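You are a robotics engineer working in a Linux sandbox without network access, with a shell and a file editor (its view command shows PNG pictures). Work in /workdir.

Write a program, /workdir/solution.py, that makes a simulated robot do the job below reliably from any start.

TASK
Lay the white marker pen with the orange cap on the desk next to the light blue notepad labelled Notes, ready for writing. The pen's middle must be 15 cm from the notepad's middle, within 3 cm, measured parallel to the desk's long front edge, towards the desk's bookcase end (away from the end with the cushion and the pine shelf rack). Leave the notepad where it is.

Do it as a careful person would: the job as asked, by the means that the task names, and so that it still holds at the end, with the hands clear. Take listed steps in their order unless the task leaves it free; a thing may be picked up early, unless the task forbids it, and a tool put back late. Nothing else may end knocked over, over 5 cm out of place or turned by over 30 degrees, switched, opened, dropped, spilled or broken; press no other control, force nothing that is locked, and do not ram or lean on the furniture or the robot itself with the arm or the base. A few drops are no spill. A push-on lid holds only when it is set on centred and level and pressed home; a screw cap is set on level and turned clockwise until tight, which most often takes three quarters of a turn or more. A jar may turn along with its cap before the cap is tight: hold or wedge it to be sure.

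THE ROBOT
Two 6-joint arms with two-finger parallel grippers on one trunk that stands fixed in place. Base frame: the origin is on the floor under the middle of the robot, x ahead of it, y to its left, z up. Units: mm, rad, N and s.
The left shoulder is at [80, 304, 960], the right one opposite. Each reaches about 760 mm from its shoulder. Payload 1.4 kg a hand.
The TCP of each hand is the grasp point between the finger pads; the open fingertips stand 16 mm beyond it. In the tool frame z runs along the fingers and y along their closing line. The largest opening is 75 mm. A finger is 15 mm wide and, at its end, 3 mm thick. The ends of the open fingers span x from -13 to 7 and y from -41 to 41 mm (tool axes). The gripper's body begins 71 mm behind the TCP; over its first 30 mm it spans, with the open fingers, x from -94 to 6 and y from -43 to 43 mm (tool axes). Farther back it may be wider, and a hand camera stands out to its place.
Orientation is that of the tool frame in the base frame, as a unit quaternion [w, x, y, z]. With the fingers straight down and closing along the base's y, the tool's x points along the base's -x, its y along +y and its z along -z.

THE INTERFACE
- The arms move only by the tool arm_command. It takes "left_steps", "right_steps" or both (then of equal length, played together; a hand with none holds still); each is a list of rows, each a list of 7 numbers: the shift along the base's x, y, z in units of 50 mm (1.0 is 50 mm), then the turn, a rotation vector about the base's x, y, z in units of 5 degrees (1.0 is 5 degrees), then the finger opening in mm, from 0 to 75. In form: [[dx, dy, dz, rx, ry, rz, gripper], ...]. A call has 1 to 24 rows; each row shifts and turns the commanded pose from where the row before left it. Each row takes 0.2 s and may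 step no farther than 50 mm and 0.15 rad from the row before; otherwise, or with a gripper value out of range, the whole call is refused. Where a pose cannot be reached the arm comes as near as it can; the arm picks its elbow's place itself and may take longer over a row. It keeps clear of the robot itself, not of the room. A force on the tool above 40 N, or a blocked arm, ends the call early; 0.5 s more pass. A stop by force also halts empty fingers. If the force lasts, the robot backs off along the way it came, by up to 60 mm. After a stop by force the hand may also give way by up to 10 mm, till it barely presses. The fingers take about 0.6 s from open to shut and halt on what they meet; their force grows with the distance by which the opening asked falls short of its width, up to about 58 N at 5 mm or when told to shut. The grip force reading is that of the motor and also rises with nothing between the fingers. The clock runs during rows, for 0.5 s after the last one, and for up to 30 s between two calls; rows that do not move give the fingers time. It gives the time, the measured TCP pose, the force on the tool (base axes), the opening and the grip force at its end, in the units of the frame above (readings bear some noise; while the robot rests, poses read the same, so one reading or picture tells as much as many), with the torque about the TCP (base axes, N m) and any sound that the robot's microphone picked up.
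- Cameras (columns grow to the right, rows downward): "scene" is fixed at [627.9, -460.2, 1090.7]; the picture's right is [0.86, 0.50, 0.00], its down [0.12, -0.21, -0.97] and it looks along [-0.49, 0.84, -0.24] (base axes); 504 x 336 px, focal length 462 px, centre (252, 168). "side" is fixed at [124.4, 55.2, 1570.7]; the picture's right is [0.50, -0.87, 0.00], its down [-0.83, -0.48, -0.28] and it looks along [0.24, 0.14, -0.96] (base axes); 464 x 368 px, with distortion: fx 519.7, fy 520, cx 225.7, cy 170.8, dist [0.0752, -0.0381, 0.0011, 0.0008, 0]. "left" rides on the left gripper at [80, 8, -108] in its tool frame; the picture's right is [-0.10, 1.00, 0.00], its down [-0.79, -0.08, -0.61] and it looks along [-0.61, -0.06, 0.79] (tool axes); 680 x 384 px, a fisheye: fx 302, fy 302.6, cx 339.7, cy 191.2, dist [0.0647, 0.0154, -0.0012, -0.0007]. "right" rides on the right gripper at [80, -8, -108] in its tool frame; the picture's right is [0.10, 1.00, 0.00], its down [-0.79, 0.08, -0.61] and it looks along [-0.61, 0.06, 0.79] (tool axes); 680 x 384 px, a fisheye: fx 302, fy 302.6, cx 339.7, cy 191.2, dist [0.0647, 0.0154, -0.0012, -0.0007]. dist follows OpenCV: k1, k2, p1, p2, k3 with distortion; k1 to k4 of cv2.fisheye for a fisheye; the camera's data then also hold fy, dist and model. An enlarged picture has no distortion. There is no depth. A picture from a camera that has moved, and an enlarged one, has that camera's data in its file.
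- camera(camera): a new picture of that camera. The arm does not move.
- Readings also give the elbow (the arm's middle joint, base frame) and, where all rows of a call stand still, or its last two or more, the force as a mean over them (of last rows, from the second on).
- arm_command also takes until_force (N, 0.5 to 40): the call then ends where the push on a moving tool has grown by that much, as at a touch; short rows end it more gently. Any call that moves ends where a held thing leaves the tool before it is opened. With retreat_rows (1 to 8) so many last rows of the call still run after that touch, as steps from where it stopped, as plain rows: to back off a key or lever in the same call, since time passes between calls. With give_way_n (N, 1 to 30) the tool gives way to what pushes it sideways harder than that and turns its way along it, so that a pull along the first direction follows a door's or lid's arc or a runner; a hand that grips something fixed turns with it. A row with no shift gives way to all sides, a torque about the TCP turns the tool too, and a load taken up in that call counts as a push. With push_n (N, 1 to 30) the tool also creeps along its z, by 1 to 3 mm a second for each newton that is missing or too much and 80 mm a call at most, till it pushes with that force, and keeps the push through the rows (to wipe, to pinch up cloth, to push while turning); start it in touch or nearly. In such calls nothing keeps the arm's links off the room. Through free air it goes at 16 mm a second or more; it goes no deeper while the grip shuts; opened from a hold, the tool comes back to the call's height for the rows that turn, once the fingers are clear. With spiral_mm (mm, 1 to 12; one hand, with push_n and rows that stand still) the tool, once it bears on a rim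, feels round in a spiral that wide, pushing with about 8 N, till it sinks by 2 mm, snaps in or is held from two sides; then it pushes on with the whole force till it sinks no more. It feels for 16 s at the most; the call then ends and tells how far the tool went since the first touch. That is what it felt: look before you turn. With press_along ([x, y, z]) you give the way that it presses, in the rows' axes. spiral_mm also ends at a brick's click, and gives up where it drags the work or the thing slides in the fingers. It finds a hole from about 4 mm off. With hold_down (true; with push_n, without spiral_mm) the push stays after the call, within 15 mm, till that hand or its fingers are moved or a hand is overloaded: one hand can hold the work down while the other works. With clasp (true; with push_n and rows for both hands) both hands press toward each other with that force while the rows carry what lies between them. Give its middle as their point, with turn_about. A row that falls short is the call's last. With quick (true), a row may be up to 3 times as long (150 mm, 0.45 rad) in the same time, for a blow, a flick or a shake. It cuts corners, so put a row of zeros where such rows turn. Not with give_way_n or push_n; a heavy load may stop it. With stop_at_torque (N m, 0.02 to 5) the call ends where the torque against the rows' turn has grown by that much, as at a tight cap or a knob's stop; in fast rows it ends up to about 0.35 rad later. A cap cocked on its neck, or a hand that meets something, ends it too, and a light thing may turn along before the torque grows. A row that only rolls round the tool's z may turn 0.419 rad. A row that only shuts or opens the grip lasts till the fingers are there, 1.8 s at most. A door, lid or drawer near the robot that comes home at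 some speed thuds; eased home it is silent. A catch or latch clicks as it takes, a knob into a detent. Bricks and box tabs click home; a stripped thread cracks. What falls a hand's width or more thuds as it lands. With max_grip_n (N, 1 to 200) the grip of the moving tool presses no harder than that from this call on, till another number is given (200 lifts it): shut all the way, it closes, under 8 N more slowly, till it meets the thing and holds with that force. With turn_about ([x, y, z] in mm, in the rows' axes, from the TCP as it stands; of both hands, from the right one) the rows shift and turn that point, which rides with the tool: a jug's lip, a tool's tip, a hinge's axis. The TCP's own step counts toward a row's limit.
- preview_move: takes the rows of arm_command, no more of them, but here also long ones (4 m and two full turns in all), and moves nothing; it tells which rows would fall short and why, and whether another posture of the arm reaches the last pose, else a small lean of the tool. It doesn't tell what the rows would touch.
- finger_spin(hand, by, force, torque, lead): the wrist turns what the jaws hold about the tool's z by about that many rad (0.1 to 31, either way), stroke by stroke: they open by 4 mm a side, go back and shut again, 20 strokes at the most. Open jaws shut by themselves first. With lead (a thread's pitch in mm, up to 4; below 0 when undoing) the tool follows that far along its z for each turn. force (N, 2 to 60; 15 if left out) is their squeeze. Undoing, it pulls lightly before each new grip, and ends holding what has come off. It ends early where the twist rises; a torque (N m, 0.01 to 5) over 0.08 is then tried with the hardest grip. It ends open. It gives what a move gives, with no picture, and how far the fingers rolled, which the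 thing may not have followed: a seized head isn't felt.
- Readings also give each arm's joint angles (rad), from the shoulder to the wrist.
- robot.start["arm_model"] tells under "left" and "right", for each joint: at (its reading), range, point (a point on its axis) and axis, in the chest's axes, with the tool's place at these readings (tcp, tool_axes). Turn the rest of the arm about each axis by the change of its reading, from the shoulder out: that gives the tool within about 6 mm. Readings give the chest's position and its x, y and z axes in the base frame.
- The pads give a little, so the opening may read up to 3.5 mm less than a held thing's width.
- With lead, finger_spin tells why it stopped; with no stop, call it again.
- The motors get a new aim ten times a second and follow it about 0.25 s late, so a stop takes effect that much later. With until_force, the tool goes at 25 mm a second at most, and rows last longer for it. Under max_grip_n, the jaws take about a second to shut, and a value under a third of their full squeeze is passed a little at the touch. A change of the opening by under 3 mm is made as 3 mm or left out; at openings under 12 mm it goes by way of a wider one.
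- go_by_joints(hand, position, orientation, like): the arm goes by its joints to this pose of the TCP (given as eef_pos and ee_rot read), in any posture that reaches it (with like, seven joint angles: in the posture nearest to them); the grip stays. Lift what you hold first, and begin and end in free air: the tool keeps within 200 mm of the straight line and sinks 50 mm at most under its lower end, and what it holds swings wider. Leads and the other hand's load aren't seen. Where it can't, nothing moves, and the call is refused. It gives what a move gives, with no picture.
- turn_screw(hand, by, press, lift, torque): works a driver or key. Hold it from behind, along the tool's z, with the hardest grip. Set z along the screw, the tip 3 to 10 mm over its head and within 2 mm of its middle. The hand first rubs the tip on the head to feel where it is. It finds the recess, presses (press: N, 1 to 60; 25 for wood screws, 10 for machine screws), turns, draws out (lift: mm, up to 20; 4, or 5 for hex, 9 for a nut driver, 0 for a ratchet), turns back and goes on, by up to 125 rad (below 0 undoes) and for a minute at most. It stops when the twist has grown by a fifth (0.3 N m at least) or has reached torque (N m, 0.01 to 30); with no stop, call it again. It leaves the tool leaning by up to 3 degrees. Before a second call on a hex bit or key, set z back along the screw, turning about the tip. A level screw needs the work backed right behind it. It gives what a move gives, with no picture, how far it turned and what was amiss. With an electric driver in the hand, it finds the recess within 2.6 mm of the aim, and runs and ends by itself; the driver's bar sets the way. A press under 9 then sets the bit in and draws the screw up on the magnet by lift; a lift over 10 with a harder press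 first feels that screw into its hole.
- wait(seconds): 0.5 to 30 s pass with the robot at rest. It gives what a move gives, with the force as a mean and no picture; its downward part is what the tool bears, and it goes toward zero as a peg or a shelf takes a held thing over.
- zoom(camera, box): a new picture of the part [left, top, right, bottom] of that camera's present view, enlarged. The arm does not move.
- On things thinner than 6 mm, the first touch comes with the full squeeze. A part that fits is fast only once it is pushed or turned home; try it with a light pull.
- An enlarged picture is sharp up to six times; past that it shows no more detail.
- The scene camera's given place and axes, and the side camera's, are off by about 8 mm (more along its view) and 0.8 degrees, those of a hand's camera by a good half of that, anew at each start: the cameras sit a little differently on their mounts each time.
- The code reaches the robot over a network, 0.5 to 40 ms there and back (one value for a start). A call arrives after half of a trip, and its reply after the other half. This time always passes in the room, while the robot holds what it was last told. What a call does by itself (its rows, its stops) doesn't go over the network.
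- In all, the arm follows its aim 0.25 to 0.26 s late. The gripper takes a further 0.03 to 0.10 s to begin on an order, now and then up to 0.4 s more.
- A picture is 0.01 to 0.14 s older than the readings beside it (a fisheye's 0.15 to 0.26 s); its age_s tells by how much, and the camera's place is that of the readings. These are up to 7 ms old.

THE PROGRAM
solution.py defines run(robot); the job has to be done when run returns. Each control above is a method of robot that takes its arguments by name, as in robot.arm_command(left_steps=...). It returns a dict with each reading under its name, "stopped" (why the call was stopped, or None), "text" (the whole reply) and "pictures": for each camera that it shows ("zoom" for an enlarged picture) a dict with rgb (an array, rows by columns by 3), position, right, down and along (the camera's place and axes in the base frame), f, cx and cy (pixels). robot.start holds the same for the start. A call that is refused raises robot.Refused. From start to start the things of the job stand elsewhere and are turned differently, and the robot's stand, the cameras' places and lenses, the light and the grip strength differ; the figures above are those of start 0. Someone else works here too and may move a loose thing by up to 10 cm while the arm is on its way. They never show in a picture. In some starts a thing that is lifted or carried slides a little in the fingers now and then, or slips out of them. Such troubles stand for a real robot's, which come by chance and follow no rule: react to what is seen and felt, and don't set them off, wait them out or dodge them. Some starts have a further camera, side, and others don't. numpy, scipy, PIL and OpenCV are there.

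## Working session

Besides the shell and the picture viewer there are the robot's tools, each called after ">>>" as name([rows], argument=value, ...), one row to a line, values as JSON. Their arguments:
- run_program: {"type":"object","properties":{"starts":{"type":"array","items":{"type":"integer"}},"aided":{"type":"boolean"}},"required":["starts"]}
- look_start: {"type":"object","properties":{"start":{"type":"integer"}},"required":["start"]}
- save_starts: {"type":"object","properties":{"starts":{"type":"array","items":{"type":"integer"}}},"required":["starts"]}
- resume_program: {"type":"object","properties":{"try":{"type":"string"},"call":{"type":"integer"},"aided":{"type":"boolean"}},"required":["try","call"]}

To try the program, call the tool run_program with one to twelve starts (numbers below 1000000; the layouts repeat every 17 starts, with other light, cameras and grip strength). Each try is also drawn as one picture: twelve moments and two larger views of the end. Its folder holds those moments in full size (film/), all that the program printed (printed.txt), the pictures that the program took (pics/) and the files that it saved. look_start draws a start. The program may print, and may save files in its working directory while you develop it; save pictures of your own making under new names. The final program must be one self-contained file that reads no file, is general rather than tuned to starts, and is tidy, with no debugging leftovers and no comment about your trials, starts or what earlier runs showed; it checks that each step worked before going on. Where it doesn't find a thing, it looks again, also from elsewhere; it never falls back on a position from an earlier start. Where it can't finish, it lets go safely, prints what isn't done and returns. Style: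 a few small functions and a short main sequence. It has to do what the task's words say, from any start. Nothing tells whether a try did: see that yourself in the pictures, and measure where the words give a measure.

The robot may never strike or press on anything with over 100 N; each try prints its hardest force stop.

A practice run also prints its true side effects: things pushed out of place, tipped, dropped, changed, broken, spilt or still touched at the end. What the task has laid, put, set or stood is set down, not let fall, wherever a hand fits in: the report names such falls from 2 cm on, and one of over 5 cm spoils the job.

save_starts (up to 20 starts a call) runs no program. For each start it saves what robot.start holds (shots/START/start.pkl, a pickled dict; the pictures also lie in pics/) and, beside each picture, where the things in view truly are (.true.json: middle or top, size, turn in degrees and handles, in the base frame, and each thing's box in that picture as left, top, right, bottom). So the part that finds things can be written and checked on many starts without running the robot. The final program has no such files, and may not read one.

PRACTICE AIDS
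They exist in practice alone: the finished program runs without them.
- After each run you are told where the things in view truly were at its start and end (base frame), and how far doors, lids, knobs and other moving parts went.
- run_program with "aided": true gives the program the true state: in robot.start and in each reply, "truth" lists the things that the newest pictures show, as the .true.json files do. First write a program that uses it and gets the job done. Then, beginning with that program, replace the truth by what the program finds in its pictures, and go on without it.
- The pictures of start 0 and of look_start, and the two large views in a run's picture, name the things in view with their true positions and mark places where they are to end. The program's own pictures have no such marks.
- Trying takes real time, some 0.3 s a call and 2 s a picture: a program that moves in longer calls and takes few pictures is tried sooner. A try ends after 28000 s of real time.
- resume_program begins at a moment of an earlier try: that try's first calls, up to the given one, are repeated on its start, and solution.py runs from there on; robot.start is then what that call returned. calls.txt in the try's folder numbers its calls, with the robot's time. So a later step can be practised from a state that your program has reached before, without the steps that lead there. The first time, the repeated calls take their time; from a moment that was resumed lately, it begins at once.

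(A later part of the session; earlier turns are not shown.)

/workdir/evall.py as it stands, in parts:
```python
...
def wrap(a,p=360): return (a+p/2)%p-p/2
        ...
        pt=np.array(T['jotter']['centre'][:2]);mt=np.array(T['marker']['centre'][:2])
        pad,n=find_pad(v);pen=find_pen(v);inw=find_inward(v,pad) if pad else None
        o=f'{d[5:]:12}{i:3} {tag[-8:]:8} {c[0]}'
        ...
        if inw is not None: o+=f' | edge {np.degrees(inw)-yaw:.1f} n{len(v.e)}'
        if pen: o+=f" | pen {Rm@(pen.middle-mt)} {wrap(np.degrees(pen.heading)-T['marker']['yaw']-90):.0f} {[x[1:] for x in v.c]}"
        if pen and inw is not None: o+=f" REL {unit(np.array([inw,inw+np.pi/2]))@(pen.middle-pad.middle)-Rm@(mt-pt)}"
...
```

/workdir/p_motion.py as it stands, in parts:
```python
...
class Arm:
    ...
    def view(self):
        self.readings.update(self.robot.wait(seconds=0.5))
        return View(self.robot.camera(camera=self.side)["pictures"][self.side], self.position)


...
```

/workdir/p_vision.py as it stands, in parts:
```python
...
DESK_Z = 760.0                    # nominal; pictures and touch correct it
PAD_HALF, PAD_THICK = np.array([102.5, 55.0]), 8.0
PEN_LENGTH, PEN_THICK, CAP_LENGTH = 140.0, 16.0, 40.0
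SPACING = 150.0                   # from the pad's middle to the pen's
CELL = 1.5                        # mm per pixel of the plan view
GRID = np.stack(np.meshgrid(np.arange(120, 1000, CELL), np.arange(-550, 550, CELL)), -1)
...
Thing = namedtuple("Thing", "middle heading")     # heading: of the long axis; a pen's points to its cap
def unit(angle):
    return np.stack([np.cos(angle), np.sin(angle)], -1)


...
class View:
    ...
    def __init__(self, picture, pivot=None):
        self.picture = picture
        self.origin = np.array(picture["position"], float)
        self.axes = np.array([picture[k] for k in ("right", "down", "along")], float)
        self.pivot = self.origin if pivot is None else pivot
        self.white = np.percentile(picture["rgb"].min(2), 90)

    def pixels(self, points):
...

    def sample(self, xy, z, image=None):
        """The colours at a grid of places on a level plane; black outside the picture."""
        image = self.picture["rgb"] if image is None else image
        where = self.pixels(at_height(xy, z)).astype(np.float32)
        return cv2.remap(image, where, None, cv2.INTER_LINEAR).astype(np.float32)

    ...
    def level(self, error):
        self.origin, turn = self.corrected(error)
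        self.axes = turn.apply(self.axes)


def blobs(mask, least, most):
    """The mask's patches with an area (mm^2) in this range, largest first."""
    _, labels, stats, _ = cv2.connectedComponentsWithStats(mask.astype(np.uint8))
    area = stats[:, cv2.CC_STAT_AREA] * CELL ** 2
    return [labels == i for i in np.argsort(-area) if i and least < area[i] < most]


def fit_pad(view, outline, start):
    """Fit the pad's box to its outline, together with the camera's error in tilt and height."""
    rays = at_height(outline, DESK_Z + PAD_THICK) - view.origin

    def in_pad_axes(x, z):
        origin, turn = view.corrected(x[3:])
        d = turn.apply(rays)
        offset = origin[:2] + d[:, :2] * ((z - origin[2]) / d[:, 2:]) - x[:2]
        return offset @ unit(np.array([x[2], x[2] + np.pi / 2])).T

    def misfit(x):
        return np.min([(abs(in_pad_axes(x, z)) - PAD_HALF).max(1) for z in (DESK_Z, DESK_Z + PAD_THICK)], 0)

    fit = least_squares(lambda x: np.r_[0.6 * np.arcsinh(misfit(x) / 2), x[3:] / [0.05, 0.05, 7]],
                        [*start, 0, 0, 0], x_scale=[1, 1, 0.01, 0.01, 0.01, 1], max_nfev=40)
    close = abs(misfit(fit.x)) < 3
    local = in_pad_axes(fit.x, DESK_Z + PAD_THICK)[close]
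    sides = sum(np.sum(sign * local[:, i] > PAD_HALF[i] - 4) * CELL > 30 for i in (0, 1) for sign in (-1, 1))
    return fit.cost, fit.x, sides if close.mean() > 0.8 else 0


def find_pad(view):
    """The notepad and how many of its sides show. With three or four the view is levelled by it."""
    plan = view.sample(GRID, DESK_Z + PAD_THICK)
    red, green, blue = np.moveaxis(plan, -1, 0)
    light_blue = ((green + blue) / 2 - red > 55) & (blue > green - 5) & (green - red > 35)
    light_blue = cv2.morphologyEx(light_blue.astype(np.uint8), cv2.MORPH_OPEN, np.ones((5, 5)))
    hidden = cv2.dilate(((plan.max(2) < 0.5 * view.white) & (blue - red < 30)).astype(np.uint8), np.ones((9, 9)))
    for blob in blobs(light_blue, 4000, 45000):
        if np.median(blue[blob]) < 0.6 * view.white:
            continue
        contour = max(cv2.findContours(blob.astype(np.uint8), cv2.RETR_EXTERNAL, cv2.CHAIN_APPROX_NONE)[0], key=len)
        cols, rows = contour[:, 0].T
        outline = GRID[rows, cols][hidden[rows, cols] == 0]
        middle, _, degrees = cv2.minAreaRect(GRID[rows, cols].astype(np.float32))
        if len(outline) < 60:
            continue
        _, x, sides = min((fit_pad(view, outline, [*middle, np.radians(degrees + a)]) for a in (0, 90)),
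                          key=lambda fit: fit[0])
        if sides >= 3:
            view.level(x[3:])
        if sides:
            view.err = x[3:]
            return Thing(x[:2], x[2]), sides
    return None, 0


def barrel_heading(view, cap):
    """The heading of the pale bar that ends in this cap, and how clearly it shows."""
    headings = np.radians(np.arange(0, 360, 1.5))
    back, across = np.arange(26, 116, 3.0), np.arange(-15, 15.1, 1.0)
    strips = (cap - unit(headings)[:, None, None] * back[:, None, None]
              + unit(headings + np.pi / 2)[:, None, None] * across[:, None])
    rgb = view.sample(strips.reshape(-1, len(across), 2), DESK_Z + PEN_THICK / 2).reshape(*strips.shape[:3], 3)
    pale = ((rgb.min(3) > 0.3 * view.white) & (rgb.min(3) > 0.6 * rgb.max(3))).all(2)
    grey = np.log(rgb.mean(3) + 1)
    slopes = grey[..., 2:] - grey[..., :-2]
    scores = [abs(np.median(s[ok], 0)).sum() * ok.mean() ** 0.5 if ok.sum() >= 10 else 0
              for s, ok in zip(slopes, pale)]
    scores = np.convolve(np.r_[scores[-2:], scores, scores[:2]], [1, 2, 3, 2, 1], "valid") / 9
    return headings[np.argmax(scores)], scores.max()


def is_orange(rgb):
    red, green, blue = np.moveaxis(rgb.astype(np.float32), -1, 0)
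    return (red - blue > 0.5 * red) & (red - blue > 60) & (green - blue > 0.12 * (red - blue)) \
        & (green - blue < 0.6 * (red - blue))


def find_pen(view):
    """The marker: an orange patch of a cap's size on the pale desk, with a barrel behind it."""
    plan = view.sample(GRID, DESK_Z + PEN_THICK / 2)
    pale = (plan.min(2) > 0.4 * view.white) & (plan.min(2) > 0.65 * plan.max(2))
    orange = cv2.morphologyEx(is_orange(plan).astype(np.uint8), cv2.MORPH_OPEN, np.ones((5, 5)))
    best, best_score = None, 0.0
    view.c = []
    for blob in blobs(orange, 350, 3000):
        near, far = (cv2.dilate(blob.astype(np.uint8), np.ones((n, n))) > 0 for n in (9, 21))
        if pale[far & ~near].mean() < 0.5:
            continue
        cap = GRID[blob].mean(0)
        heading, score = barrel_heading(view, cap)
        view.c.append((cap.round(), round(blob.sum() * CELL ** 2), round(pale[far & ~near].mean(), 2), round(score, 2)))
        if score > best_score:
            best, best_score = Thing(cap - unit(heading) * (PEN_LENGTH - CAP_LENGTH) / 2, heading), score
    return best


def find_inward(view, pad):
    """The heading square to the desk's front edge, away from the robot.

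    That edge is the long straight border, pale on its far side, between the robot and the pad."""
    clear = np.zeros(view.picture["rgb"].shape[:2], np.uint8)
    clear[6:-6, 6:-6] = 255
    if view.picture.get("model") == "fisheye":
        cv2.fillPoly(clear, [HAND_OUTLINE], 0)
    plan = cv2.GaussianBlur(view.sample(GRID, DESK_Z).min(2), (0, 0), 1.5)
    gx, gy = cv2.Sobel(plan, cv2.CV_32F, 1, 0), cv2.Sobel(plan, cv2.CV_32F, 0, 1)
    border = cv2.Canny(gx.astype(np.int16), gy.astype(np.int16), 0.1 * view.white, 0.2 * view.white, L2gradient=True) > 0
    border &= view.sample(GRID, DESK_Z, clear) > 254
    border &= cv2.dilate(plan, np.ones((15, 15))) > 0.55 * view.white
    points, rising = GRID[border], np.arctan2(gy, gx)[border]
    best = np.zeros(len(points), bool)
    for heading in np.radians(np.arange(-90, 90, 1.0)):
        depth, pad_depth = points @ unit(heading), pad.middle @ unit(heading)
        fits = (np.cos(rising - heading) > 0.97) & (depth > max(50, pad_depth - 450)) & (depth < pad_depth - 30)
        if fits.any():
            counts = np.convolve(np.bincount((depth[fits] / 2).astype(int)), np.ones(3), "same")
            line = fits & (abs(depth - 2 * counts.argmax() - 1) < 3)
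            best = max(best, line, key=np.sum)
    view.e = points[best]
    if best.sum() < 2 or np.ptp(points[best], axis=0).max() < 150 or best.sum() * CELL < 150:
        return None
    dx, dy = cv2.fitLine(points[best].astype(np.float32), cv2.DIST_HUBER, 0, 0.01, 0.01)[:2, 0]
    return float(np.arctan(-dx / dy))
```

```bash
cd /workdir; python3 - <<'E'
s=open('p_vision.py').read()
s=s.replace('''        cols, rows = contour[:, 0].T
        outline = GRID[rows, cols][hidden[rows, cols] == 0]
''','''        rim = cv2.polylines(np.zeros_like(hidden), [cv2.convexHull(contour)], True, 1, 6)
        cols, rows = contour[:, 0].T
        outline = GRID[rows, cols][rim[rows, cols] > hidden[rows, cols]]
''')
s=s.replace("        self.axes = turn.apply(self.axes)\n","        self.axes, self.levelled = turn.apply(self.axes), True\n")
s=s.replace("        self.white = np","        self.levelled = False\n        self.white = np")
s=s.replace('''    def sample(self''','''    def spot(self, pixel, z):
        """Roughly where the ray through a pixel meets a level plane; far out if it does not."""
        p = self.picture
        xy = (pixel - [p["cx"], p["cy"]]) / p["f"]
        radius = np.linalg.norm(xy)
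        ahead = radius / np.tan(radius / (1 + 0.06 * radius ** 2)) if p.get("model") == "fisheye" else 1
        ray = np.array([*xy, ahead]) @ self.axes
        return self.origin + ray * (self.origin[2] - z) / max(-ray[2], 0.1)

    def sample(self''')
a=s.index("def blobs(");b=s.index("def fit_pad(")
s=s[:a]+'''def blobs(mask, least, most):
    """The mask's patches with a pixel count in this range, largest first."""
    _, labels, stats, _ = cv2.connectedComponentsWithStats(mask.astype(np.uint8))
    area = stats[:, cv2.CC_STAT_AREA]
    return [labels == i for i in np.argsort(-area) if i and least < area[i] < most]


def grown(mask, by):
    return cv2.dilate(mask.astype(np.uint8), np.ones((2 * by + 1, 2 * by + 1))) > 0


'''+s[b:]
s=s.replace("blobs(light_blue, 4000, 45000)","blobs(light_blue, 4000 / CELL ** 2, 45000 / CELL ** 2)")
a=s.index("def barrel_heading(");b=s.index("def find_inward(")
s=s[:a]+'''def barrel_heading(view, cap):
    """The heading of the pale bar that ends in this cap, and how clearly it shows."""
    headings = np.radians(np.arange(0, 360, 1.5))
    back, across = np.arange(26, 116, 3.0), np.arange(-15, 15.1, 1.0)
    strips = (cap[:2] - unit(headings)[:, None, None] * back[:, None, None]
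              + unit(headings + np.pi / 2)[:, None, None] * across[:, None])
    rgb = view.sample(strips.reshape(-1, len(across), 2), cap[2]).reshape(*strips.shape[:3], 3)
    pale = ((rgb.min(3) > 0.2 * view.white) & (rgb.min(3) > 0.6 * rgb.max(3))).all(2)
    grey = np.log(rgb.mean(3) + 1)
    slopes = grey[..., 2:] - grey[..., :-2]
    scores = [abs(np.median(s[ok], 0)).sum() * ok.mean() ** 0.5 if ok.sum() >= 10 else 0
              for s, ok in zip(slopes, pale)]
    scores = np.convolve(np.r_[scores[-2:], scores, scores[:2]], [1, 2, 3, 2, 1], "valid") / 9
    return headings[np.argmax(scores)], scores.max()


def fit_cap(view, centre, area, heading):
    """The cap's middle, from its patch's place and size and the desk's height; and how badly these agree."""
    box = Rotation.from_euler("z", heading).apply(list(product((-0.5, 0.5), repeat=3)) * CAP_SIZE)
    start = view.spot(centre, DESK_Z + PEN_THICK / 2)
    doubt = 2.0 if view.levelled else 6 + 0.03 * np.linalg.norm(start - view.origin)

    def misfit(middle):
        corners = view.pixels(middle + box)
        m = cv2.moments(cv2.convexHull((corners - centre).astype(np.float32)))
        view.ratio = area / max(m["m00"], 1e-6)
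        return [m["m10"] / (m["m00"] + 1e-6), m["m01"] / (m["m00"] + 1e-6),
                np.log((m["m00"] * CAP_FILL + 1e-6) / area) / (0.04 + 1.5 / area ** 0.5), (middle[2] - DESK_Z - PEN_THICK / 2) / doubt]

    fit = least_squares(lambda step: misfit(start + 100 * (step - 1)), np.ones(3), diff_step=1e-3, max_nfev=30)
    return start + 100 * (fit.x - 1), np.linalg.norm(fit.fun)


def find_pen(view):
    """The marker: an orange patch of a cap's size on the pale desk, with a barrel behind it."""
    rgb = view.picture["rgb"].astype(np.float32)
    red, green, blue = np.moveaxis(rgb, -1, 0)
    warmth = red - blue
    orange = (warmth > 0.45 * red) & (warmth > 45) & (green - blue > 0.12 * warmth) & (green - blue < 0.6 * warmth)
    pale = (rgb.min(2) > 0.25 * view.white) & (rgb.min(2) > 0.65 * rgb.max(2))
    best, best_score = None, 0.0
    view.c = []
    for blob in blobs(orange, 25, 8000):
        around = grown(blob, 7) & ~grown(blob, 3)
        if pale[around].mean() < 0.6:
            continue
        patch = grown(blob, 3) & (warmth > (np.median(warmth[blob]) + np.median(warmth[around])) / 2)
        centre, area = np.argwhere(patch).mean(0)[::-1], patch.sum()
        cap = view.spot(centre, DESK_Z + PEN_THICK / 2)
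        heading = np.arctan2(*(cap - view.origin)[1::-1])
        for _ in range(2):
            cap, misfit = fit_cap(view, centre, area, heading)
            heading, score = barrel_heading(view, cap)
        view.c.append((cap.round(), int(area), round(pale[around].mean(), 2), round(misfit, 1), round(cap[2] - 768), round(view.ratio, 2), round(score, 2)))
        if misfit < 5 and score > best_score:
            best, best_score = Thing(cap[:2] - unit(heading) * (PEN_LENGTH - CAP_SIZE[0]) / 2, heading), score
    return best


'''+s[b:]
s=s.replace("PEN_LENGTH, PEN_THICK, CAP_LENGTH = 140.0, 16.0, 40.0","PEN_LENGTH, PEN_THICK = 140.0, 16.0\nCAP_SIZE, CAP_FILL = np.array([40.0, 16.0, 16.0]), 0.93      # the rounded cap fills that share of its box's outline")
open('p_vision.py','w').write(s)
s=open('evall.py').read()
s=s.replace("pad,n=find_pad(v);pen=find_pen(v)","pad,n=find_pad(v) if not any(x in tag for x in ('hover','low','bottom')) else (None,0);pen=find_pen(v)")
s=s.replace("if pen: o+=f\" | pen {Rm@(pen.middle-mt)} {wrap(np.degrees(pen.heading)-T['marker']['yaw']-90):.0f} {[x[1:] for x in v.c]}\"","if pen: o+=f\" | pen {Rm@(pen.middle-mt)} {wrap(np.degrees(pen.heading)-T['marker']['yaw']-90):.0f}\"\n        o+=' '+' '.join(' '.join(f'{y:.4g}' for y in x[1:]).join('()') for x in v.c)")
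open('evall.py','w').write(s)
E
python3 evall.py overview runs/004_start5 runs/006_*; python3 evall.py hover,low,bottom runs/004_start5 runs/006_* | sed 's/ | edge[^|]*//; s/REL.*//; s/nopad//'
```

```text
004_start5    8 overview r pad4 [12.  3.] -1.8 e[ 0. -1.  0.] | edge -1.8 n858 | pen [32. 10.] 6 (194 1 1.8 0 0.71 0.88) REL [7. 6.]
004_start5   43 overview r pad4 [ 9. -1.] -2.0 e[-0. -1. -1.] | edge -1.9 n844 | pen [22.  1.] -2 (184 1 2.9 -1 0.6 1.25) REL [8. 2.]
006_start1    8 overview r pad4 [10.  5.] 1.4 e[-0.  0.  1.] | edge 1.7 n823 | pen [10.  4.] 2 (214 1 2.6 0 0.65 1.26) (313 0.8 10.6 2 3.39 1.1) REL [ 3. -1.]
006_start1   19 overview r pad4 [9. 1.] 1.2 e[-0. -0.  0.] | edge 1.6 n702 | pen [ 374. -748.] -26 (154 1 2.8 0 0.6 1.34) (163 0.73 8 1 3.2 1.21) (162 0.94 3.8 1 1.68 1.42) REL [ 347. -761.]
006_start1   51 overview r pad4 [9. 2.] 1.1 e[-0. -0.  0.] | edge 1.6 n673 | pen [ 9. -0.] 2 (212 1 2.7 -1 0.63 1.33) (227 0.76 7.5 1 2.61 0.77) REL [ 3. -2.]
006_start10   8 overview r pad4 [ 8. 18.] 3.9 e[-1.  3.  3.] | edge 4.2 n578 | pen [-13.   9.] 8 (353 1 2.3 0 0.71 1.18) (451 0.79 3.2 1 1.33 0.86) (221 0.65 4.8 1 1.81 0.46) REL [1. 0.]
006_start10  20 overview r pad4 [ 8. 15.] 3.8 e[-2.  2.  2.] | edge 4.0 n568 | pen [-171.   94.] 98 (315 1 2.2 0 0.71 1.23) (275 0.95 0.6 0 0.86 1.4) (392 0.61 12.5 3 3.87 0.31) REL [-148.   96.]
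006_start10  51 overview r pad4 [ 9. 15.] 3.7 e[-2.  2.  4.] | edge 3.9 n568 | pen [ 3. 13.] 8 (260 0.97 2.3 0 0.69 1.77) (288 0.92 0.2 0 0.9 1.26) (232 0.64 7.7 1 2.67 0.29) REL [ 4. -2.]
006_start3    8 overview r pad4 [  5. -16.] -4.1 e[ 2. -1. -5.] | edge -4.0 n442 | pen [ 32. -17.] -3 (110 1 2.4 0 0.6 0.97) REL [14.  5.]
006_start3   42 overview r pad4 [  5. -17.] -4.4 e[ 2. -1. -5.] | edge -4.0 n421 | pen [ 30. -16.] -2 (139 1 2.8 -1 0.59 1.3) REL [15.  4.]
006_start4    8 overview r pad2 [18.  2.] 2.2 e[ 0.  1. -1.] | edge 4.3 n654 | pen [-130. -538.] -38 (459 0.61 4.6 185 0.98 2.74) (161 1 1.8 -30 0.76 0.88) REL [-148. -534.]
006_start4   40 overview r pad3 [6. 5.] 2.3 e[ 1.  2. -0.] | edge 3.0 n671 | pen [11.  6.] 4 (153 1 3.3 -1 0.55 0.94) REL [13.  1.]
006_start7    8 overview r pad4 [-1. -5.] -1.8 e[ 2. -3.  1.] | edge -1.8 n853 | pen [20. -7.] 0 (436 0.66 14.2 4 4.33 0.54) (104 1 2.2 0 0.61 0.83) REL [16.  2.]
006_start7   47 overview r pad4 [-4. -6.] -2.0 e[ 2. -3.  1.] | edge -2.1 n857 | pen [10. -5.] -2 (488 0.63 14.9 4 4.42 0.46) (182 1 2.7 -1 0.62 1.16) REL [8. 2.]
004_start5   11 hover    r  | pen [41. 16.] -2 (613 1 1.5 -17 0.85 2.19)
004_start5   16 low      r  | pen [56. 11.] 0 (687 1 1 -12 0.89 1.28) (69 0.69 0.9 -20 0.85 0.57)
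004_start5   20 bottom   r  | pen [75. 15.] -2 (634 1 1 -12 0.9 1.22)
006_start1   11 hover    r  | pen [32.  6.] 0 (585 1 1.6 -18 0.85 2.45)
006_start1   15 low      r  | pen [68.  9.] 2 (373 1 1.7 -21 0.84 2.19) (162 0.89 1.1 44 0.95 0.28)
006_start1   22 hover    r  | pen [42.  5.] 2 (566 1 1.3 -16 0.86 2.6) (290 0.74 2.5 95 0.96 0.27)
006_start1   25 low      r  | pen [55.  6.] 2 (633 1 1.2 -15 0.88 2.57)
006_start1   33 bottom   r  | pen [91. 10.] 0 (480 0.99 1.5 -17 0.88 2.2)
006_start10  11 hover    r  | pen [20. 27.] 4 (702 1 1 -11 0.88 1.68) (198 0.79 8.8 -76 0.33 1.6) (141 0.8 8 -76 0.32 1.64) (76 0.73 0 -1 0.93 1.23)
006_start10  16 low      r  
006_start10  23 hover    r  | pen [36. 29.] 3 (649 1 0.8 -10 0.89 1.68) (114 0.68 1.3 43 1 0.66)
006_start10  28 low      r  | pen [52. 27.] 3 (723 1 0.5 -6 0.92 1.47)
006_start10  33 bottom   r  | pen [62. 25.] 6 (627 1 0.2 -2 0.93 0.94)
006_start3   11 hover    r  | pen [55.  0.] -4 (392 1 1.5 -19 0.84 2.12) (153 0.62 1.9 57 1 1.53)
006_start3   14 low      r  | pen [87.  1.] -3 (350 1 1.2 -15 0.88 1.66)
006_start3   21 bottom   r  | pen [113.  -1.] 0 (276 0.96 0.5 -7 0.91 0.97)
006_start4   11 hover    r  | pen [50.  9.] 3 (548 1 0.9 -11 0.88 1.97) (95 0.91 0 1 0.93 0.84)
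006_start4   14 low      r  | pen [66. 12.] 2 (569 1 0.7 -8 0.91 1.39) (151 0.6 2 74 0.94 0.57)
006_start4   20 bottom   r  | pen [88. 12.] 4 (462 1 0.3 -4 0.92 0.93)
006_start7   11 hover    r  | pen [39.  2.] -3 (411 1 3 -34 0.76 1.68)
006_start7   14 low      r  | pen [77.  1.] -2 (339 0.9 2.9 -32 0.8 1.42)
006_start7   25 bottom   r  | pen [171.   8.] -8 (221 0.63 2.7 -27 0.83 0.48)
```

```bash
cd /workdir && ls && cat p_vision.py
```

```text
calls.py
camfit.py
evall.py
evalv.py
kin.py
mont.py
p_aided.py
p_const.py
p_exp.py
p_motion.py
p_rec.py
p_vision.py
pics
runs
sheet.py
shots
solution.py
start0
summ.py
top.py
view
"""Lay the marker pen on the desk 15 cm from the notepad, towards the bookcase end."""
from collections import namedtuple
from itertools import product

import cv2
import numpy as np
from scipy.optimize import least_squares
from scipy.spatial.transform import Rotation

DESK_Z = 760.0                    # nominal; pictures and touch correct it
PAD_HALF, PAD_THICK = np.array([102.5, 55.0]), 8.0
PEN_LENGTH, PEN_THICK = 140.0, 16.0
CAP_SIZE, CAP_FILL = np.array([40.0, 16.0, 16.0]), 0.93      # the rounded cap fills that share of its box's outline
SPACING = 150.0                   # from the pad's middle to the pen's
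CELL = 1.5                        # mm per pixel of the plan view
GRID = np.stack(np.meshgrid(np.arange(120, 1000, CELL), np.arange(-550, 550, CELL)), -1)
HAND_OUTLINE = np.array([[215, 115], [470, 115], [610, 280], [600, 384], [80, 384], [70, 280]])

Thing = namedtuple("Thing", "middle heading")     # heading: of the long axis; a pen's points to its cap


def unit(angle):
    return np.stack([np.cos(angle), np.sin(angle)], -1)


def at_height(xy, z):
    return np.concatenate([xy, np.full(np.shape(xy)[:-1] + (1,), z)], -1)


# ---------------------------------------------------------------- seeing

class View:
    """A picture and its camera, read as a map of the desk top."""

    def __init__(self, picture, pivot=None):
        self.picture = picture
        self.origin = np.array(picture["position"], float)
        self.axes = np.array([picture[k] for k in ("right", "down", "along")], float)
        self.pivot = self.origin if pivot is None else pivot
        self.levelled = False
        self.white = np.percentile(picture["rgb"].min(2), 90)

    def pixels(self, points):
        p, local = self.picture, (points - self.origin) @ self.axes.T
        off_axis = np.hypot(local[..., 0], local[..., 1]) + 1e-9
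        angle = np.minimum(np.arctan2(off_axis, local[..., 2]), 1.5)
        if p.get("model") == "fisheye":
            radius = angle * np.polyval([*p["dist"][::-1], 1], angle ** 2)
        else:
            radius = np.tan(angle)
        return local[..., :2] * (p["f"] * radius / off_axis)[..., None] + [p["cx"], p["cy"]]

    def spot(self, pixel, z):
        """Roughly where the ray through a pixel meets a level plane; far out if it does not."""
        p = self.picture
        xy = (pixel - [p["cx"], p["cy"]]) / p["f"]
        radius = np.linalg.norm(xy)
        ahead = radius / np.tan(radius / (1 + 0.06 * radius ** 2)) if p.get("model") == "fisheye" else 1
        ray = np.array([*xy, ahead]) @ self.axes
        return self.origin + ray * (self.origin[2] - z) / max(-ray[2], 0.1)

    def sample(self, xy, z, image=None):
        """The colours at a grid of places on a level plane; black outside the picture."""
        image = self.picture["rgb"] if image is None else image
        where = self.pixels(at_height(xy, z)).astype(np.float32)
        return cv2.remap(image, where, None, cv2.INTER_LINEAR).astype(np.float32)

    def corrected(self, error):
        """The camera's place, and the turn of its rays, for an error (tilt x, tilt y, height)."""
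        turn = Rotation.from_rotvec([error[0], error[1], 0])
        return self.pivot + turn.apply(self.origin - self.pivot) + [0, 0, error[2]], turn

    def level(self, error):
        self.origin, turn = self.corrected(error)
        self.axes, self.levelled = turn.apply(self.axes), True


def blobs(mask, least, most):
    """The mask's patches with a pixel count in this range, largest first."""
    _, labels, stats, _ = cv2.connectedComponentsWithStats(mask.astype(np.uint8))
    area = stats[:, cv2.CC_STAT_AREA]
    return [labels == i for i in np.argsort(-area) if i and least < area[i] < most]


def grown(mask, by):
    return cv2.dilate(mask.astype(np.uint8), np.ones((2 * by + 1, 2 * by + 1))) > 0


def fit_pad(view, outline, start):
    """Fit the pad's box to its outline, together with the camera's error in tilt and height."""
    rays = at_height(outline, DESK_Z + PAD_THICK) - view.origin

    def in_pad_axes(x, z):
        origin, turn = view.corrected(x[3:])
        d = turn.apply(rays)
        offset = origin[:2] + d[:, :2] * ((z - origin[2]) / d[:, 2:]) - x[:2]
        return offset @ unit(np.array([x[2], x[2] + np.pi / 2])).T

    def misfit(x):
        return np.min([(abs(in_pad_axes(x, z)) - PAD_HALF).max(1) for z in (DESK_Z, DESK_Z + PAD_THICK)], 0)

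    fit = least_squares(lambda x: np.r_[0.6 * np.arcsinh(misfit(x) / 2), x[3:] / [0.05, 0.05, 7]],
                        [*start, 0, 0, 0], x_scale=[1, 1, 0.01, 0.01, 0.01, 1], max_nfev=40)
    close = abs(misfit(fit.x)) < 3
    local = in_pad_axes(fit.x, DESK_Z + PAD_THICK)[close]
    sides = sum(np.sum(sign * local[:, i] > PAD_HALF[i] - 4) * CELL > 30 for i in (0, 1) for sign in (-1, 1))
    return fit.cost, fit.x, sides if close.mean() > 0.8 else 0


def find_pad(view):
    """The notepad and how many of its sides show. With three or four the view is levelled by it."""
    plan = view.sample(GRID, DESK_Z + PAD_THICK)
    red, green, blue = np.moveaxis(plan, -1, 0)
    light_blue = ((green + blue) / 2 - red > 55) & (blue > green - 5) & (green - red > 35)
    light_blue = cv2.morphologyEx(light_blue.astype(np.uint8), cv2.MORPH_OPEN, np.ones((5, 5)))
    hidden = cv2.dilate(((plan.max(2) < 0.5 * view.white) & (blue - red < 30)).astype(np.uint8), np.ones((9, 9)))
    for blob in blobs(light_blue, 4000 / CELL ** 2, 45000 / CELL ** 2):
        if np.median(blue[blob]) < 0.6 * view.white:
            continue
        contour = max(cv2.findContours(blob.astype(np.uint8), cv2.RETR_EXTERNAL, cv2.CHAIN_APPROX_NONE)[0], key=len)
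        rim = cv2.polylines(np.zeros_like(hidden), [cv2.convexHull(contour)], True, 1, 6)
        cols, rows = contour[:, 0].T
        outline = GRID[rows, cols][rim[rows, cols] > hidden[rows, cols]]
        middle, _, degrees = cv2.minAreaRect(GRID[rows, cols].astype(np.float32))
        if len(outline) < 60:
            continue
        _, x, sides = min((fit_pad(view, outline, [*middle, np.radians(degrees + a)]) for a in (0, 90)),
                          key=lambda fit: fit[0])
        if sides >= 3:
            view.level(x[3:])
        if sides:
            view.err = x[3:]
            return Thing(x[:2], x[2]), sides
    return None, 0


def barrel_heading(view, cap):
    """The heading of the pale bar that ends in this cap, and how clearly it shows."""
    headings = np.radians(np.arange(0, 360, 1.5))
    back, across = np.arange(26, 116, 3.0), np.arange(-15, 15.1, 1.0)
    strips = (cap[:2] - unit(headings)[:, None, None] * back[:, None, None]
              + unit(headings + np.pi / 2)[:, None, None] * across[:, None])
    rgb = view.sample(strips.reshape(-1, len(across), 2), cap[2]).reshape(*strips.shape[:3], 3)
    pale = ((rgb.min(3) > 0.2 * view.white) & (rgb.min(3) > 0.6 * rgb.max(3))).all(2)
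    grey = np.log(rgb.mean(3) + 1)
    slopes = grey[..., 2:] - grey[..., :-2]
    scores = [abs(np.median(s[ok], 0)).sum() * ok.mean() ** 0.5 if ok.sum() >= 10 else 0
              for s, ok in zip(slopes, pale)]
    scores = np.convolve(np.r_[scores[-2:], scores, scores[:2]], [1, 2, 3, 2, 1], "valid") / 9
    return headings[np.argmax(scores)], scores.max()


def fit_cap(view, centre, area, heading):
    """The cap's middle, from its patch's place and size and the desk's height; and how badly these agree."""
    box = Rotation.from_euler("z", heading).apply(list(product((-0.5, 0.5), repeat=3)) * CAP_SIZE)
    start = view.spot(centre, DESK_Z + PEN_THICK / 2)
    doubt = 2.0 if view.levelled else 6 + 0.03 * np.linalg.norm(start - view.origin)

    def misfit(middle):
        corners = view.pixels(middle + box)
        m = cv2.moments(cv2.convexHull((corners - centre).astype(np.float32)))
        view.ratio = area / max(m["m00"], 1e-6)
        return [m["m10"] / (m["m00"] + 1e-6), m["m01"] / (m["m00"] + 1e-6),
                np.log((m["m00"] * CAP_FILL + 1e-6) / area) / (0.04 + 1.5 / area ** 0.5), (middle[2] - DESK_Z - PEN_THICK / 2) / doubt]

    fit = least_squares(lambda step: misfit(start + 100 * (step - 1)), np.ones(3), diff_step=1e-3, max_nfev=30)
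    return start + 100 * (fit.x - 1), np.linalg.norm(fit.fun)


def find_pen(view):
    """The marker: an orange patch of a cap's size on the pale desk, with a barrel behind it."""
    rgb = view.picture["rgb"].astype(np.float32)
    red, green, blue = np.moveaxis(rgb, -1, 0)
    warmth = red - blue
    orange = (warmth > 0.45 * red) & (warmth > 45) & (green - blue > 0.12 * warmth) & (green - blue < 0.6 * warmth)
    pale = (rgb.min(2) > 0.25 * view.white) & (rgb.min(2) > 0.65 * rgb.max(2))
    best, best_score = None, 0.0
    view.c = []
    for blob in blobs(orange, 25, 8000):
        around = grown(blob, 7) & ~grown(blob, 3)
        if pale[around].mean() < 0.6:
            continue
        patch = grown(blob, 3) & (warmth > (np.median(warmth[blob]) + np.median(warmth[around])) / 2)
        centre, area = np.argwhere(patch).mean(0)[::-1], patch.sum()
        cap = view.spot(centre, DESK_Z + PEN_THICK / 2)
        heading = np.arctan2(*(cap - view.origin)[1::-1])
        for _ in range(2):
            cap, misfit = fit_cap(view, centre, area, heading)
            heading, score = barrel_heading(view, cap)
        view.c.append((cap.round(), int(area), round(pale[around].mean(), 2), round(misfit, 1), round(cap[2] - 768), round(view.ratio, 2), round(score, 2)))
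        if misfit < 5 and score > best_score:
            best, best_score = Thing(cap[:2] - unit(heading) * (PEN_LENGTH - CAP_SIZE[0]) / 2, heading), score
    return best


def find_inward(view, pad):
    """The heading square to the desk's front edge, away from the robot.

    That edge is the long straight border, pale on its far side, between the robot and the pad."""
    clear = np.zeros(view.picture["rgb"].shape[:2], np.uint8)
    clear[6:-6, 6:-6] = 255
    if view.picture.get("model") == "fisheye":
        cv2.fillPoly(clear, [HAND_OUTLINE], 0)
    plan = cv2.GaussianBlur(view.sample(GRID, DESK_Z).min(2), (0, 0), 1.5)
    gx, gy = cv2.Sobel(plan, cv2.CV_32F, 1, 0), cv2.Sobel(plan, cv2.CV_32F, 0, 1)
    border = cv2.Canny(gx.astype(np.int16), gy.astype(np.int16), 0.1 * view.white, 0.2 * view.white, L2gradient=True) > 0
    border &= view.sample(GRID, DESK_Z, clear) > 254
    border &= cv2.dilate(plan, np.ones((15, 15))) > 0.55 * view.white
    points, rising = GRID[border], np.arctan2(gy, gx)[border]
    best = np.zeros(len(points), bool)
    for heading in np.radians(np.arange(-90, 90, 1.0)):
        depth, pad_depth = points @ unit(heading), pad.middle @ unit(heading)
        fits = (np.cos(rising - heading) > 0.97) & (depth > max(50, pad_depth - 450)) & (depth < pad_depth - 30)
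        if fits.any():
            counts = np.convolve(np.bincount((depth[fits] / 2).astype(int)), np.ones(3), "same")
            line = fits & (abs(depth - 2 * counts.argmax() - 1) < 3)
            best = max(best, line, key=np.sum)
    view.e = points[best]
    if best.sum() < 2 or np.ptp(points[best], axis=0).max() < 150 or best.sum() * CELL < 150:
        return None
    dx, dy = cv2.fitLine(points[best].astype(np.float32), cv2.DIST_HUBER, 0, 0.01, 0.01)[:2, 0]
    return float(np.arctan(-dx / dy))
```

```bash
cd /workdir && cat p_const.py p_motion.py p_aided.py p_rec.py
```

```text
GRIP_FORCE, PICK_OPENING, HOVER, CARRY = 30.0, 50.0, 100.0, 30.0
CAMERA_PLACE, SIGHT_LINE = np.array([80.0, 0, -108]), np.array([-0.545, 0, 0.839])


# ---------------------------------------------------------------- moving

class Trouble(Exception):
    """A step did not work."""


def tool_rotation(heading, tilt):
    """Fingers down, closing across the heading and leaning towards it by tilt."""
    return Rotation.from_euler("yz", [np.pi - tilt, heading])


class Arm:
    def __init__(self, robot, side, readings):
        self.robot, self.side, self.readings = robot, side, readings
        self.model = {k: np.array(v) for k, v in robot.start["arm_model"][side].items()}
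        self.chest = np.array(robot.start["chest position"])
        self.shoulder = self.chest + self.model["point"][0]
        self.opening, self.aim = 75.0, (self.position, self.rotation)

    position = property(lambda self: np.array(self.readings[self.side + "_eef_pos"]))
    rotation = property(lambda self: Rotation.from_quat(np.roll(self.readings[self.side + "_ee_rot"], -1)))
    holds_pen = property(lambda self: 9 < self.readings[self.side + "_finger_gap"] < 23)

    def forward(self, joints):
        """The tool's place and axes at these joint angles, and their Jacobian."""
        turn, shift, points, axes = np.eye(3), self.chest, [], []
        steps = Rotation.from_rotvec(self.model["axis"] * (joints - self.model["at"])[:, None]).as_matrix()
        for point, axis, step in zip(self.model["point"], self.model["axis"], steps):
            points.append(turn @ point + shift)
            axes.append(turn @ axis)
            turn, shift = turn @ step, turn @ (point - step @ point) + shift
        tcp = turn @ self.model["tcp"] + shift
        return tcp, turn @ self.model["tool_axes"].T, np.c_[np.cross(axes, tcp - points), 200 * np.array(axes)].T

    def reaches(self, position, rotation, spare=10.0):
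        """Whether the arm gets to this pose with some reach and joint travel to spare."""
        outward = position - self.shoulder
        position = position + spare * outward / np.linalg.norm(outward)
        low, high = self.model["range"].T
        joints, margin = self.model["at"], np.minimum(0.05, (high - low) / 2)
        for _ in range(25):
            tcp, axes, jacobian = self.forward(joints)
            miss = np.r_[position - tcp, 200 * (rotation * Rotation.from_matrix(axes).inv()).as_rotvec()]
            if np.linalg.norm(miss) < 1:
                return True
            change = np.linalg.solve(jacobian.T @ jacobian + 50 * np.eye(7), jacobian.T @ miss)
            joints = np.clip(joints + change / max(1, abs(change).max() / 0.4), low + margin, high - margin)
        return False

    def shift(self, shift, turn=(0, 0, 0), stride=35.0):
        """Move the aim straight by shift (mm) and turn (rotation vector)."""
        count = int(min(24, 1 + max(np.linalg.norm(shift) / stride, np.linalg.norm(turn) / 0.11)))
        row = [*np.divide(shift, 50 * count), *np.degrees(turn) / (5 * count), self.opening]
        reply = self.robot.arm_command(**{self.side + "_steps": [[float(v) for v in row]] * count},
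                                       max_grip_n=GRIP_FORCE)
        self.readings.update(reply)
        self.aim = self.aim[0] + shift, Rotation.from_rotvec(turn) * self.aim[1]
        if reply["stopped"] or "out of reach" in reply["text"]:
            self.aim = self.position, self.rotation
        return reply["stopped"]

    def move(self, position, rotation, within=12.0, stride=35.0):
        """Go to a pose, and make up for what the soft joints leave undone."""
        start = self.aim
        for _ in range(3):
            stopped = self.shift(position - start[0], (rotation * start[1].inv()).as_rotvec(), stride)
            if stopped:
                raise Trouble(f"the {self.side} arm was {stopped}")
            start, miss = (self.position, self.rotation), np.linalg.norm(position - self.position)
            if miss < within and (rotation * self.rotation.inv()).magnitude() < 0.06:
                return
        if miss > within + 12:
            raise Trouble(f"the {self.side} arm fell {miss:.0f} mm short")

    def set_fingers(self, opening):
        self.opening = opening
        self.shift((0, 0, 0))

    def touch_down(self, height):
        """Sink in short steps until the tool stalls on something near this height, then ease off."""
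        self.shift((0, 0, min(0, height + 4 - self.aim[0][2])), stride=8)
        stalls = 0
        while stalls < 3 and not (stalls and self.readings[self.side + "_wrist_force"][2] > 4.5):
            before = self.position[2]
            if before < height - 30:
                raise Trouble("the desk was not felt")
            self.shift((0, 0, -5))
            stalls = stalls + 1 if before - self.position[2] < 1.2 else 0
        self.shift((0, 0, max(0, self.position[2] - 4 - self.aim[0][2])))

    def rise(self, height):
        """Go up to this height, drawing in a little once clear, as an arm at full stretch must."""
        if self.position[2] < DESK_Z + 45:
            self.shift((0, 0, DESK_Z + 60 - self.aim[0][2]), stride=15)
        if self.position[2] < height - 15:
            inward = (self.shoulder - self.position)[:2]
            self.shift([*(20 * inward / np.linalg.norm(inward)), height - self.aim[0][2]])

    def park(self):
        place = np.array([300, 1.1 * self.shoulder[1], DESK_Z + 220])
        if np.linalg.norm(place - self.position) > 25:
            self.rise(DESK_Z + 110)
            self.move(place, tool_rotation(0, 0), within=20)

    def view(self):
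        self.readings.update(self.robot.wait(seconds=0.5))
        return View(self.robot.camera(camera=self.side)["pictures"][self.side], self.position)


# ---------------------------------------------------------------- planning

Grasp = namedtuple("Grasp", "arm turn tilt back")     # the hand's heading and hold, relative to the pen


def hand_pose(grasp, middle, heading, lift=0.0):
    """The TCP pose that holds a pen with this middle along this heading, lifted off the desk."""
    rotation = tool_rotation(heading, grasp.tilt)
    hold = at_height(middle - unit(heading) * (grasp.back + 0.25 * max(0, lift - 40)), DESK_Z + 7 + lift)
    return hold - rotation.apply([0, 0, 10]), rotation


def plan_carry(arms, pen, goal):
    """The most upright, most central grasp that takes the pen to the goal, or else nearest to it."""
    def serves(grasp, middle, heading):
        return all(grasp.arm.reaches(*hand_pose(grasp, middle, heading, lift)) for lift in (0, HOVER))

    options = product(arms, np.radians([0, 180, -20, 20, 160, 200]), np.radians(np.arange(0, 51, 5)), (0, 20, 35, 48))
    grasps = sorted((Grasp(*o) for o in options),
                    key=lambda g: 50 * g.tilt + 50 * g.tilt ** 3 + 0.5 * g.back + 90 * abs(np.sin(g.turn)))
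    picks = []
    for grasp in grasps:
        if serves(grasp, pen.middle, pen.heading + grasp.turn):
            picks.append(grasp)
            if serves(grasp, *goal):
                return grasp, goal
    for share, grasp in product((0.8, 0.6, 0.4), picks):
        stopover = Thing(pen.middle + share * (goal.middle - pen.middle), goal.heading)
        if serves(grasp, *stopover):
            return grasp, stopover
    raise Trouble("the pen or its place is out of reach")


def take_turn(arms, arm):
    for other in arms:
        if other is not arm:
            other.park()
    arm.rise(DESK_Z + 110)


def look_at(arms, target, heading, distance=400.0):
    """A picture of this spot along this heading, from as steeply above as either hand gets."""
    for tilt, arm in product(np.radians([0, 8, 16, 24, 32]), sorted(arms, key=lambda a: abs(a.shoulder[1] - target[1]))):
        rotation = tool_rotation(heading, tilt)
        position = at_height(target, DESK_Z) - rotation.apply(CAMERA_PLACE + distance * SIGHT_LINE)
        if position[0] > 250 and position[2] > DESK_Z + 100 and arm.reaches(position, rotation):
            take_turn(arms, arm)
            arm.opening = 75.0
            arm.move(position, rotation, within=20)
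            return arm.view()
    return None


def run(robot):
    import time
    np.set_printoptions(suppress=True, precision=1, legacy='1.25')
    readings = dict(robot.start)
    arms = [Arm(robot, side, readings) for side in ("left", "right")]
    T = {}
    def truth():
        for t in readings['truth']: T[t['name']] = t
        return Thing(np.array(T['marker']['centre'][:2]), np.radians(T['marker']['yaw'] + 90))
    def view(arm, tag):
        robot.tag = tag; v = arm.view(); readings['truth'] = robot.log[-1][3]['truth']; robot.tag = ''
        pen = truth()
        print(tag, arm.side, arm.position, 'gap', readings[arm.side + '_finger_gap'], 'pen', T['marker']['centre'], T['marker']['yaw'], T['marker']['tilt'])
        return pen
    truth()
    for a in arms: a.park()
    for a in arms: view(a, 'park')
    inward = np.radians(T['white desk wing']['yaw'] + 90)
    def overview():
        robot.tag = 'overview'
        c = np.array(T['jotter']['centre'][:2]) if 'jotter' in T else np.array([700., -200])
        v = look_at(arms, c + 60 * unit(inward + np.pi / 2), inward); robot.tag = ''
        readings['truth'] = robot.log[-1][3]['truth']
        print('overview', v and v.origin, v and v.axes[2])
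        return truth()
    for attempt in range(4):
        pen = overview()
        goal = Thing(np.array(T['jotter']['centre'][:2]) + 150 * unit(inward + np.pi / 2), inward)
        print('pen', pen, 'goal', goal.middle, 'off', pen.middle - goal.middle)
        if np.linalg.norm(pen.middle - goal.middle) < 15: break
        t0 = time.process_time()
        g, to = plan_carry(arms, pen, goal); arm = g.arm
        print('plan', arm.side, np.degrees(g[1:3]), g.back, to.middle, round(time.process_time() - t0, 1))
        take_turn(arms, arm); arm.opening = PICK_OPENING
        arm.move(*hand_pose(g, pen.middle, pen.heading + g.turn, HOVER)); pen = view(arm, 'hover')
        arm.move(*hand_pose(g, pen.middle, pen.heading + g.turn, 38), within=7); p2 = view(arm, 'low')
        if np.linalg.norm(p2.middle - pen.middle) > 10: continue
        z = hand_pose(g, *pen)[0][2]
        print('felt', arm.touch_down(z), arm.position[2] - z); p2 = view(arm, 'bottom')
        if np.linalg.norm(p2.middle - pen.middle) > 10: continue
        arm.set_fingers(0); dz = arm.position[2] - z
        arm.move(arm.position + [0, 0, CARRY], arm.aim[1], within=9, stride=10)
        arm.move(*hand_pose(g, *to, CARRY + dz), within=7, stride=20); view(arm, 'carried')
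        if arm.holds_pen:
            print('felt', arm.touch_down(z + dz), arm.position[2] - z)
        arm.set_fingers(40)
        arm.rise(DESK_Z + 110)
    for a in arms: a.park()


class _Rec:
    def __init__(self, robot):
        self._r, self.start, self.Refused, self.log, self.tag = robot, robot.start, robot.Refused, [], ''
    def __getattr__(self, name):
        def call(**k):
            import inspect
            r = getattr(self._r, name)(**k)
            tag = self.tag or '>'.join(f.function for f in inspect.stack(0)[1:6][::-1] if f.function not in ('run', '_run', '<module>'))
            self.log.append((tag, name, k, r))
            return r
        return call
_run = run
def run(robot):
    import pickle
    rec = _Rec(robot)
    import contextlib
    try:
        with open('out.txt', 'w') as f, contextlib.redirect_stdout(f):
            _run(rec)
    finally:
        pickle.dump((rec.start, rec.log), open('log.pkl', 'wb'))
```

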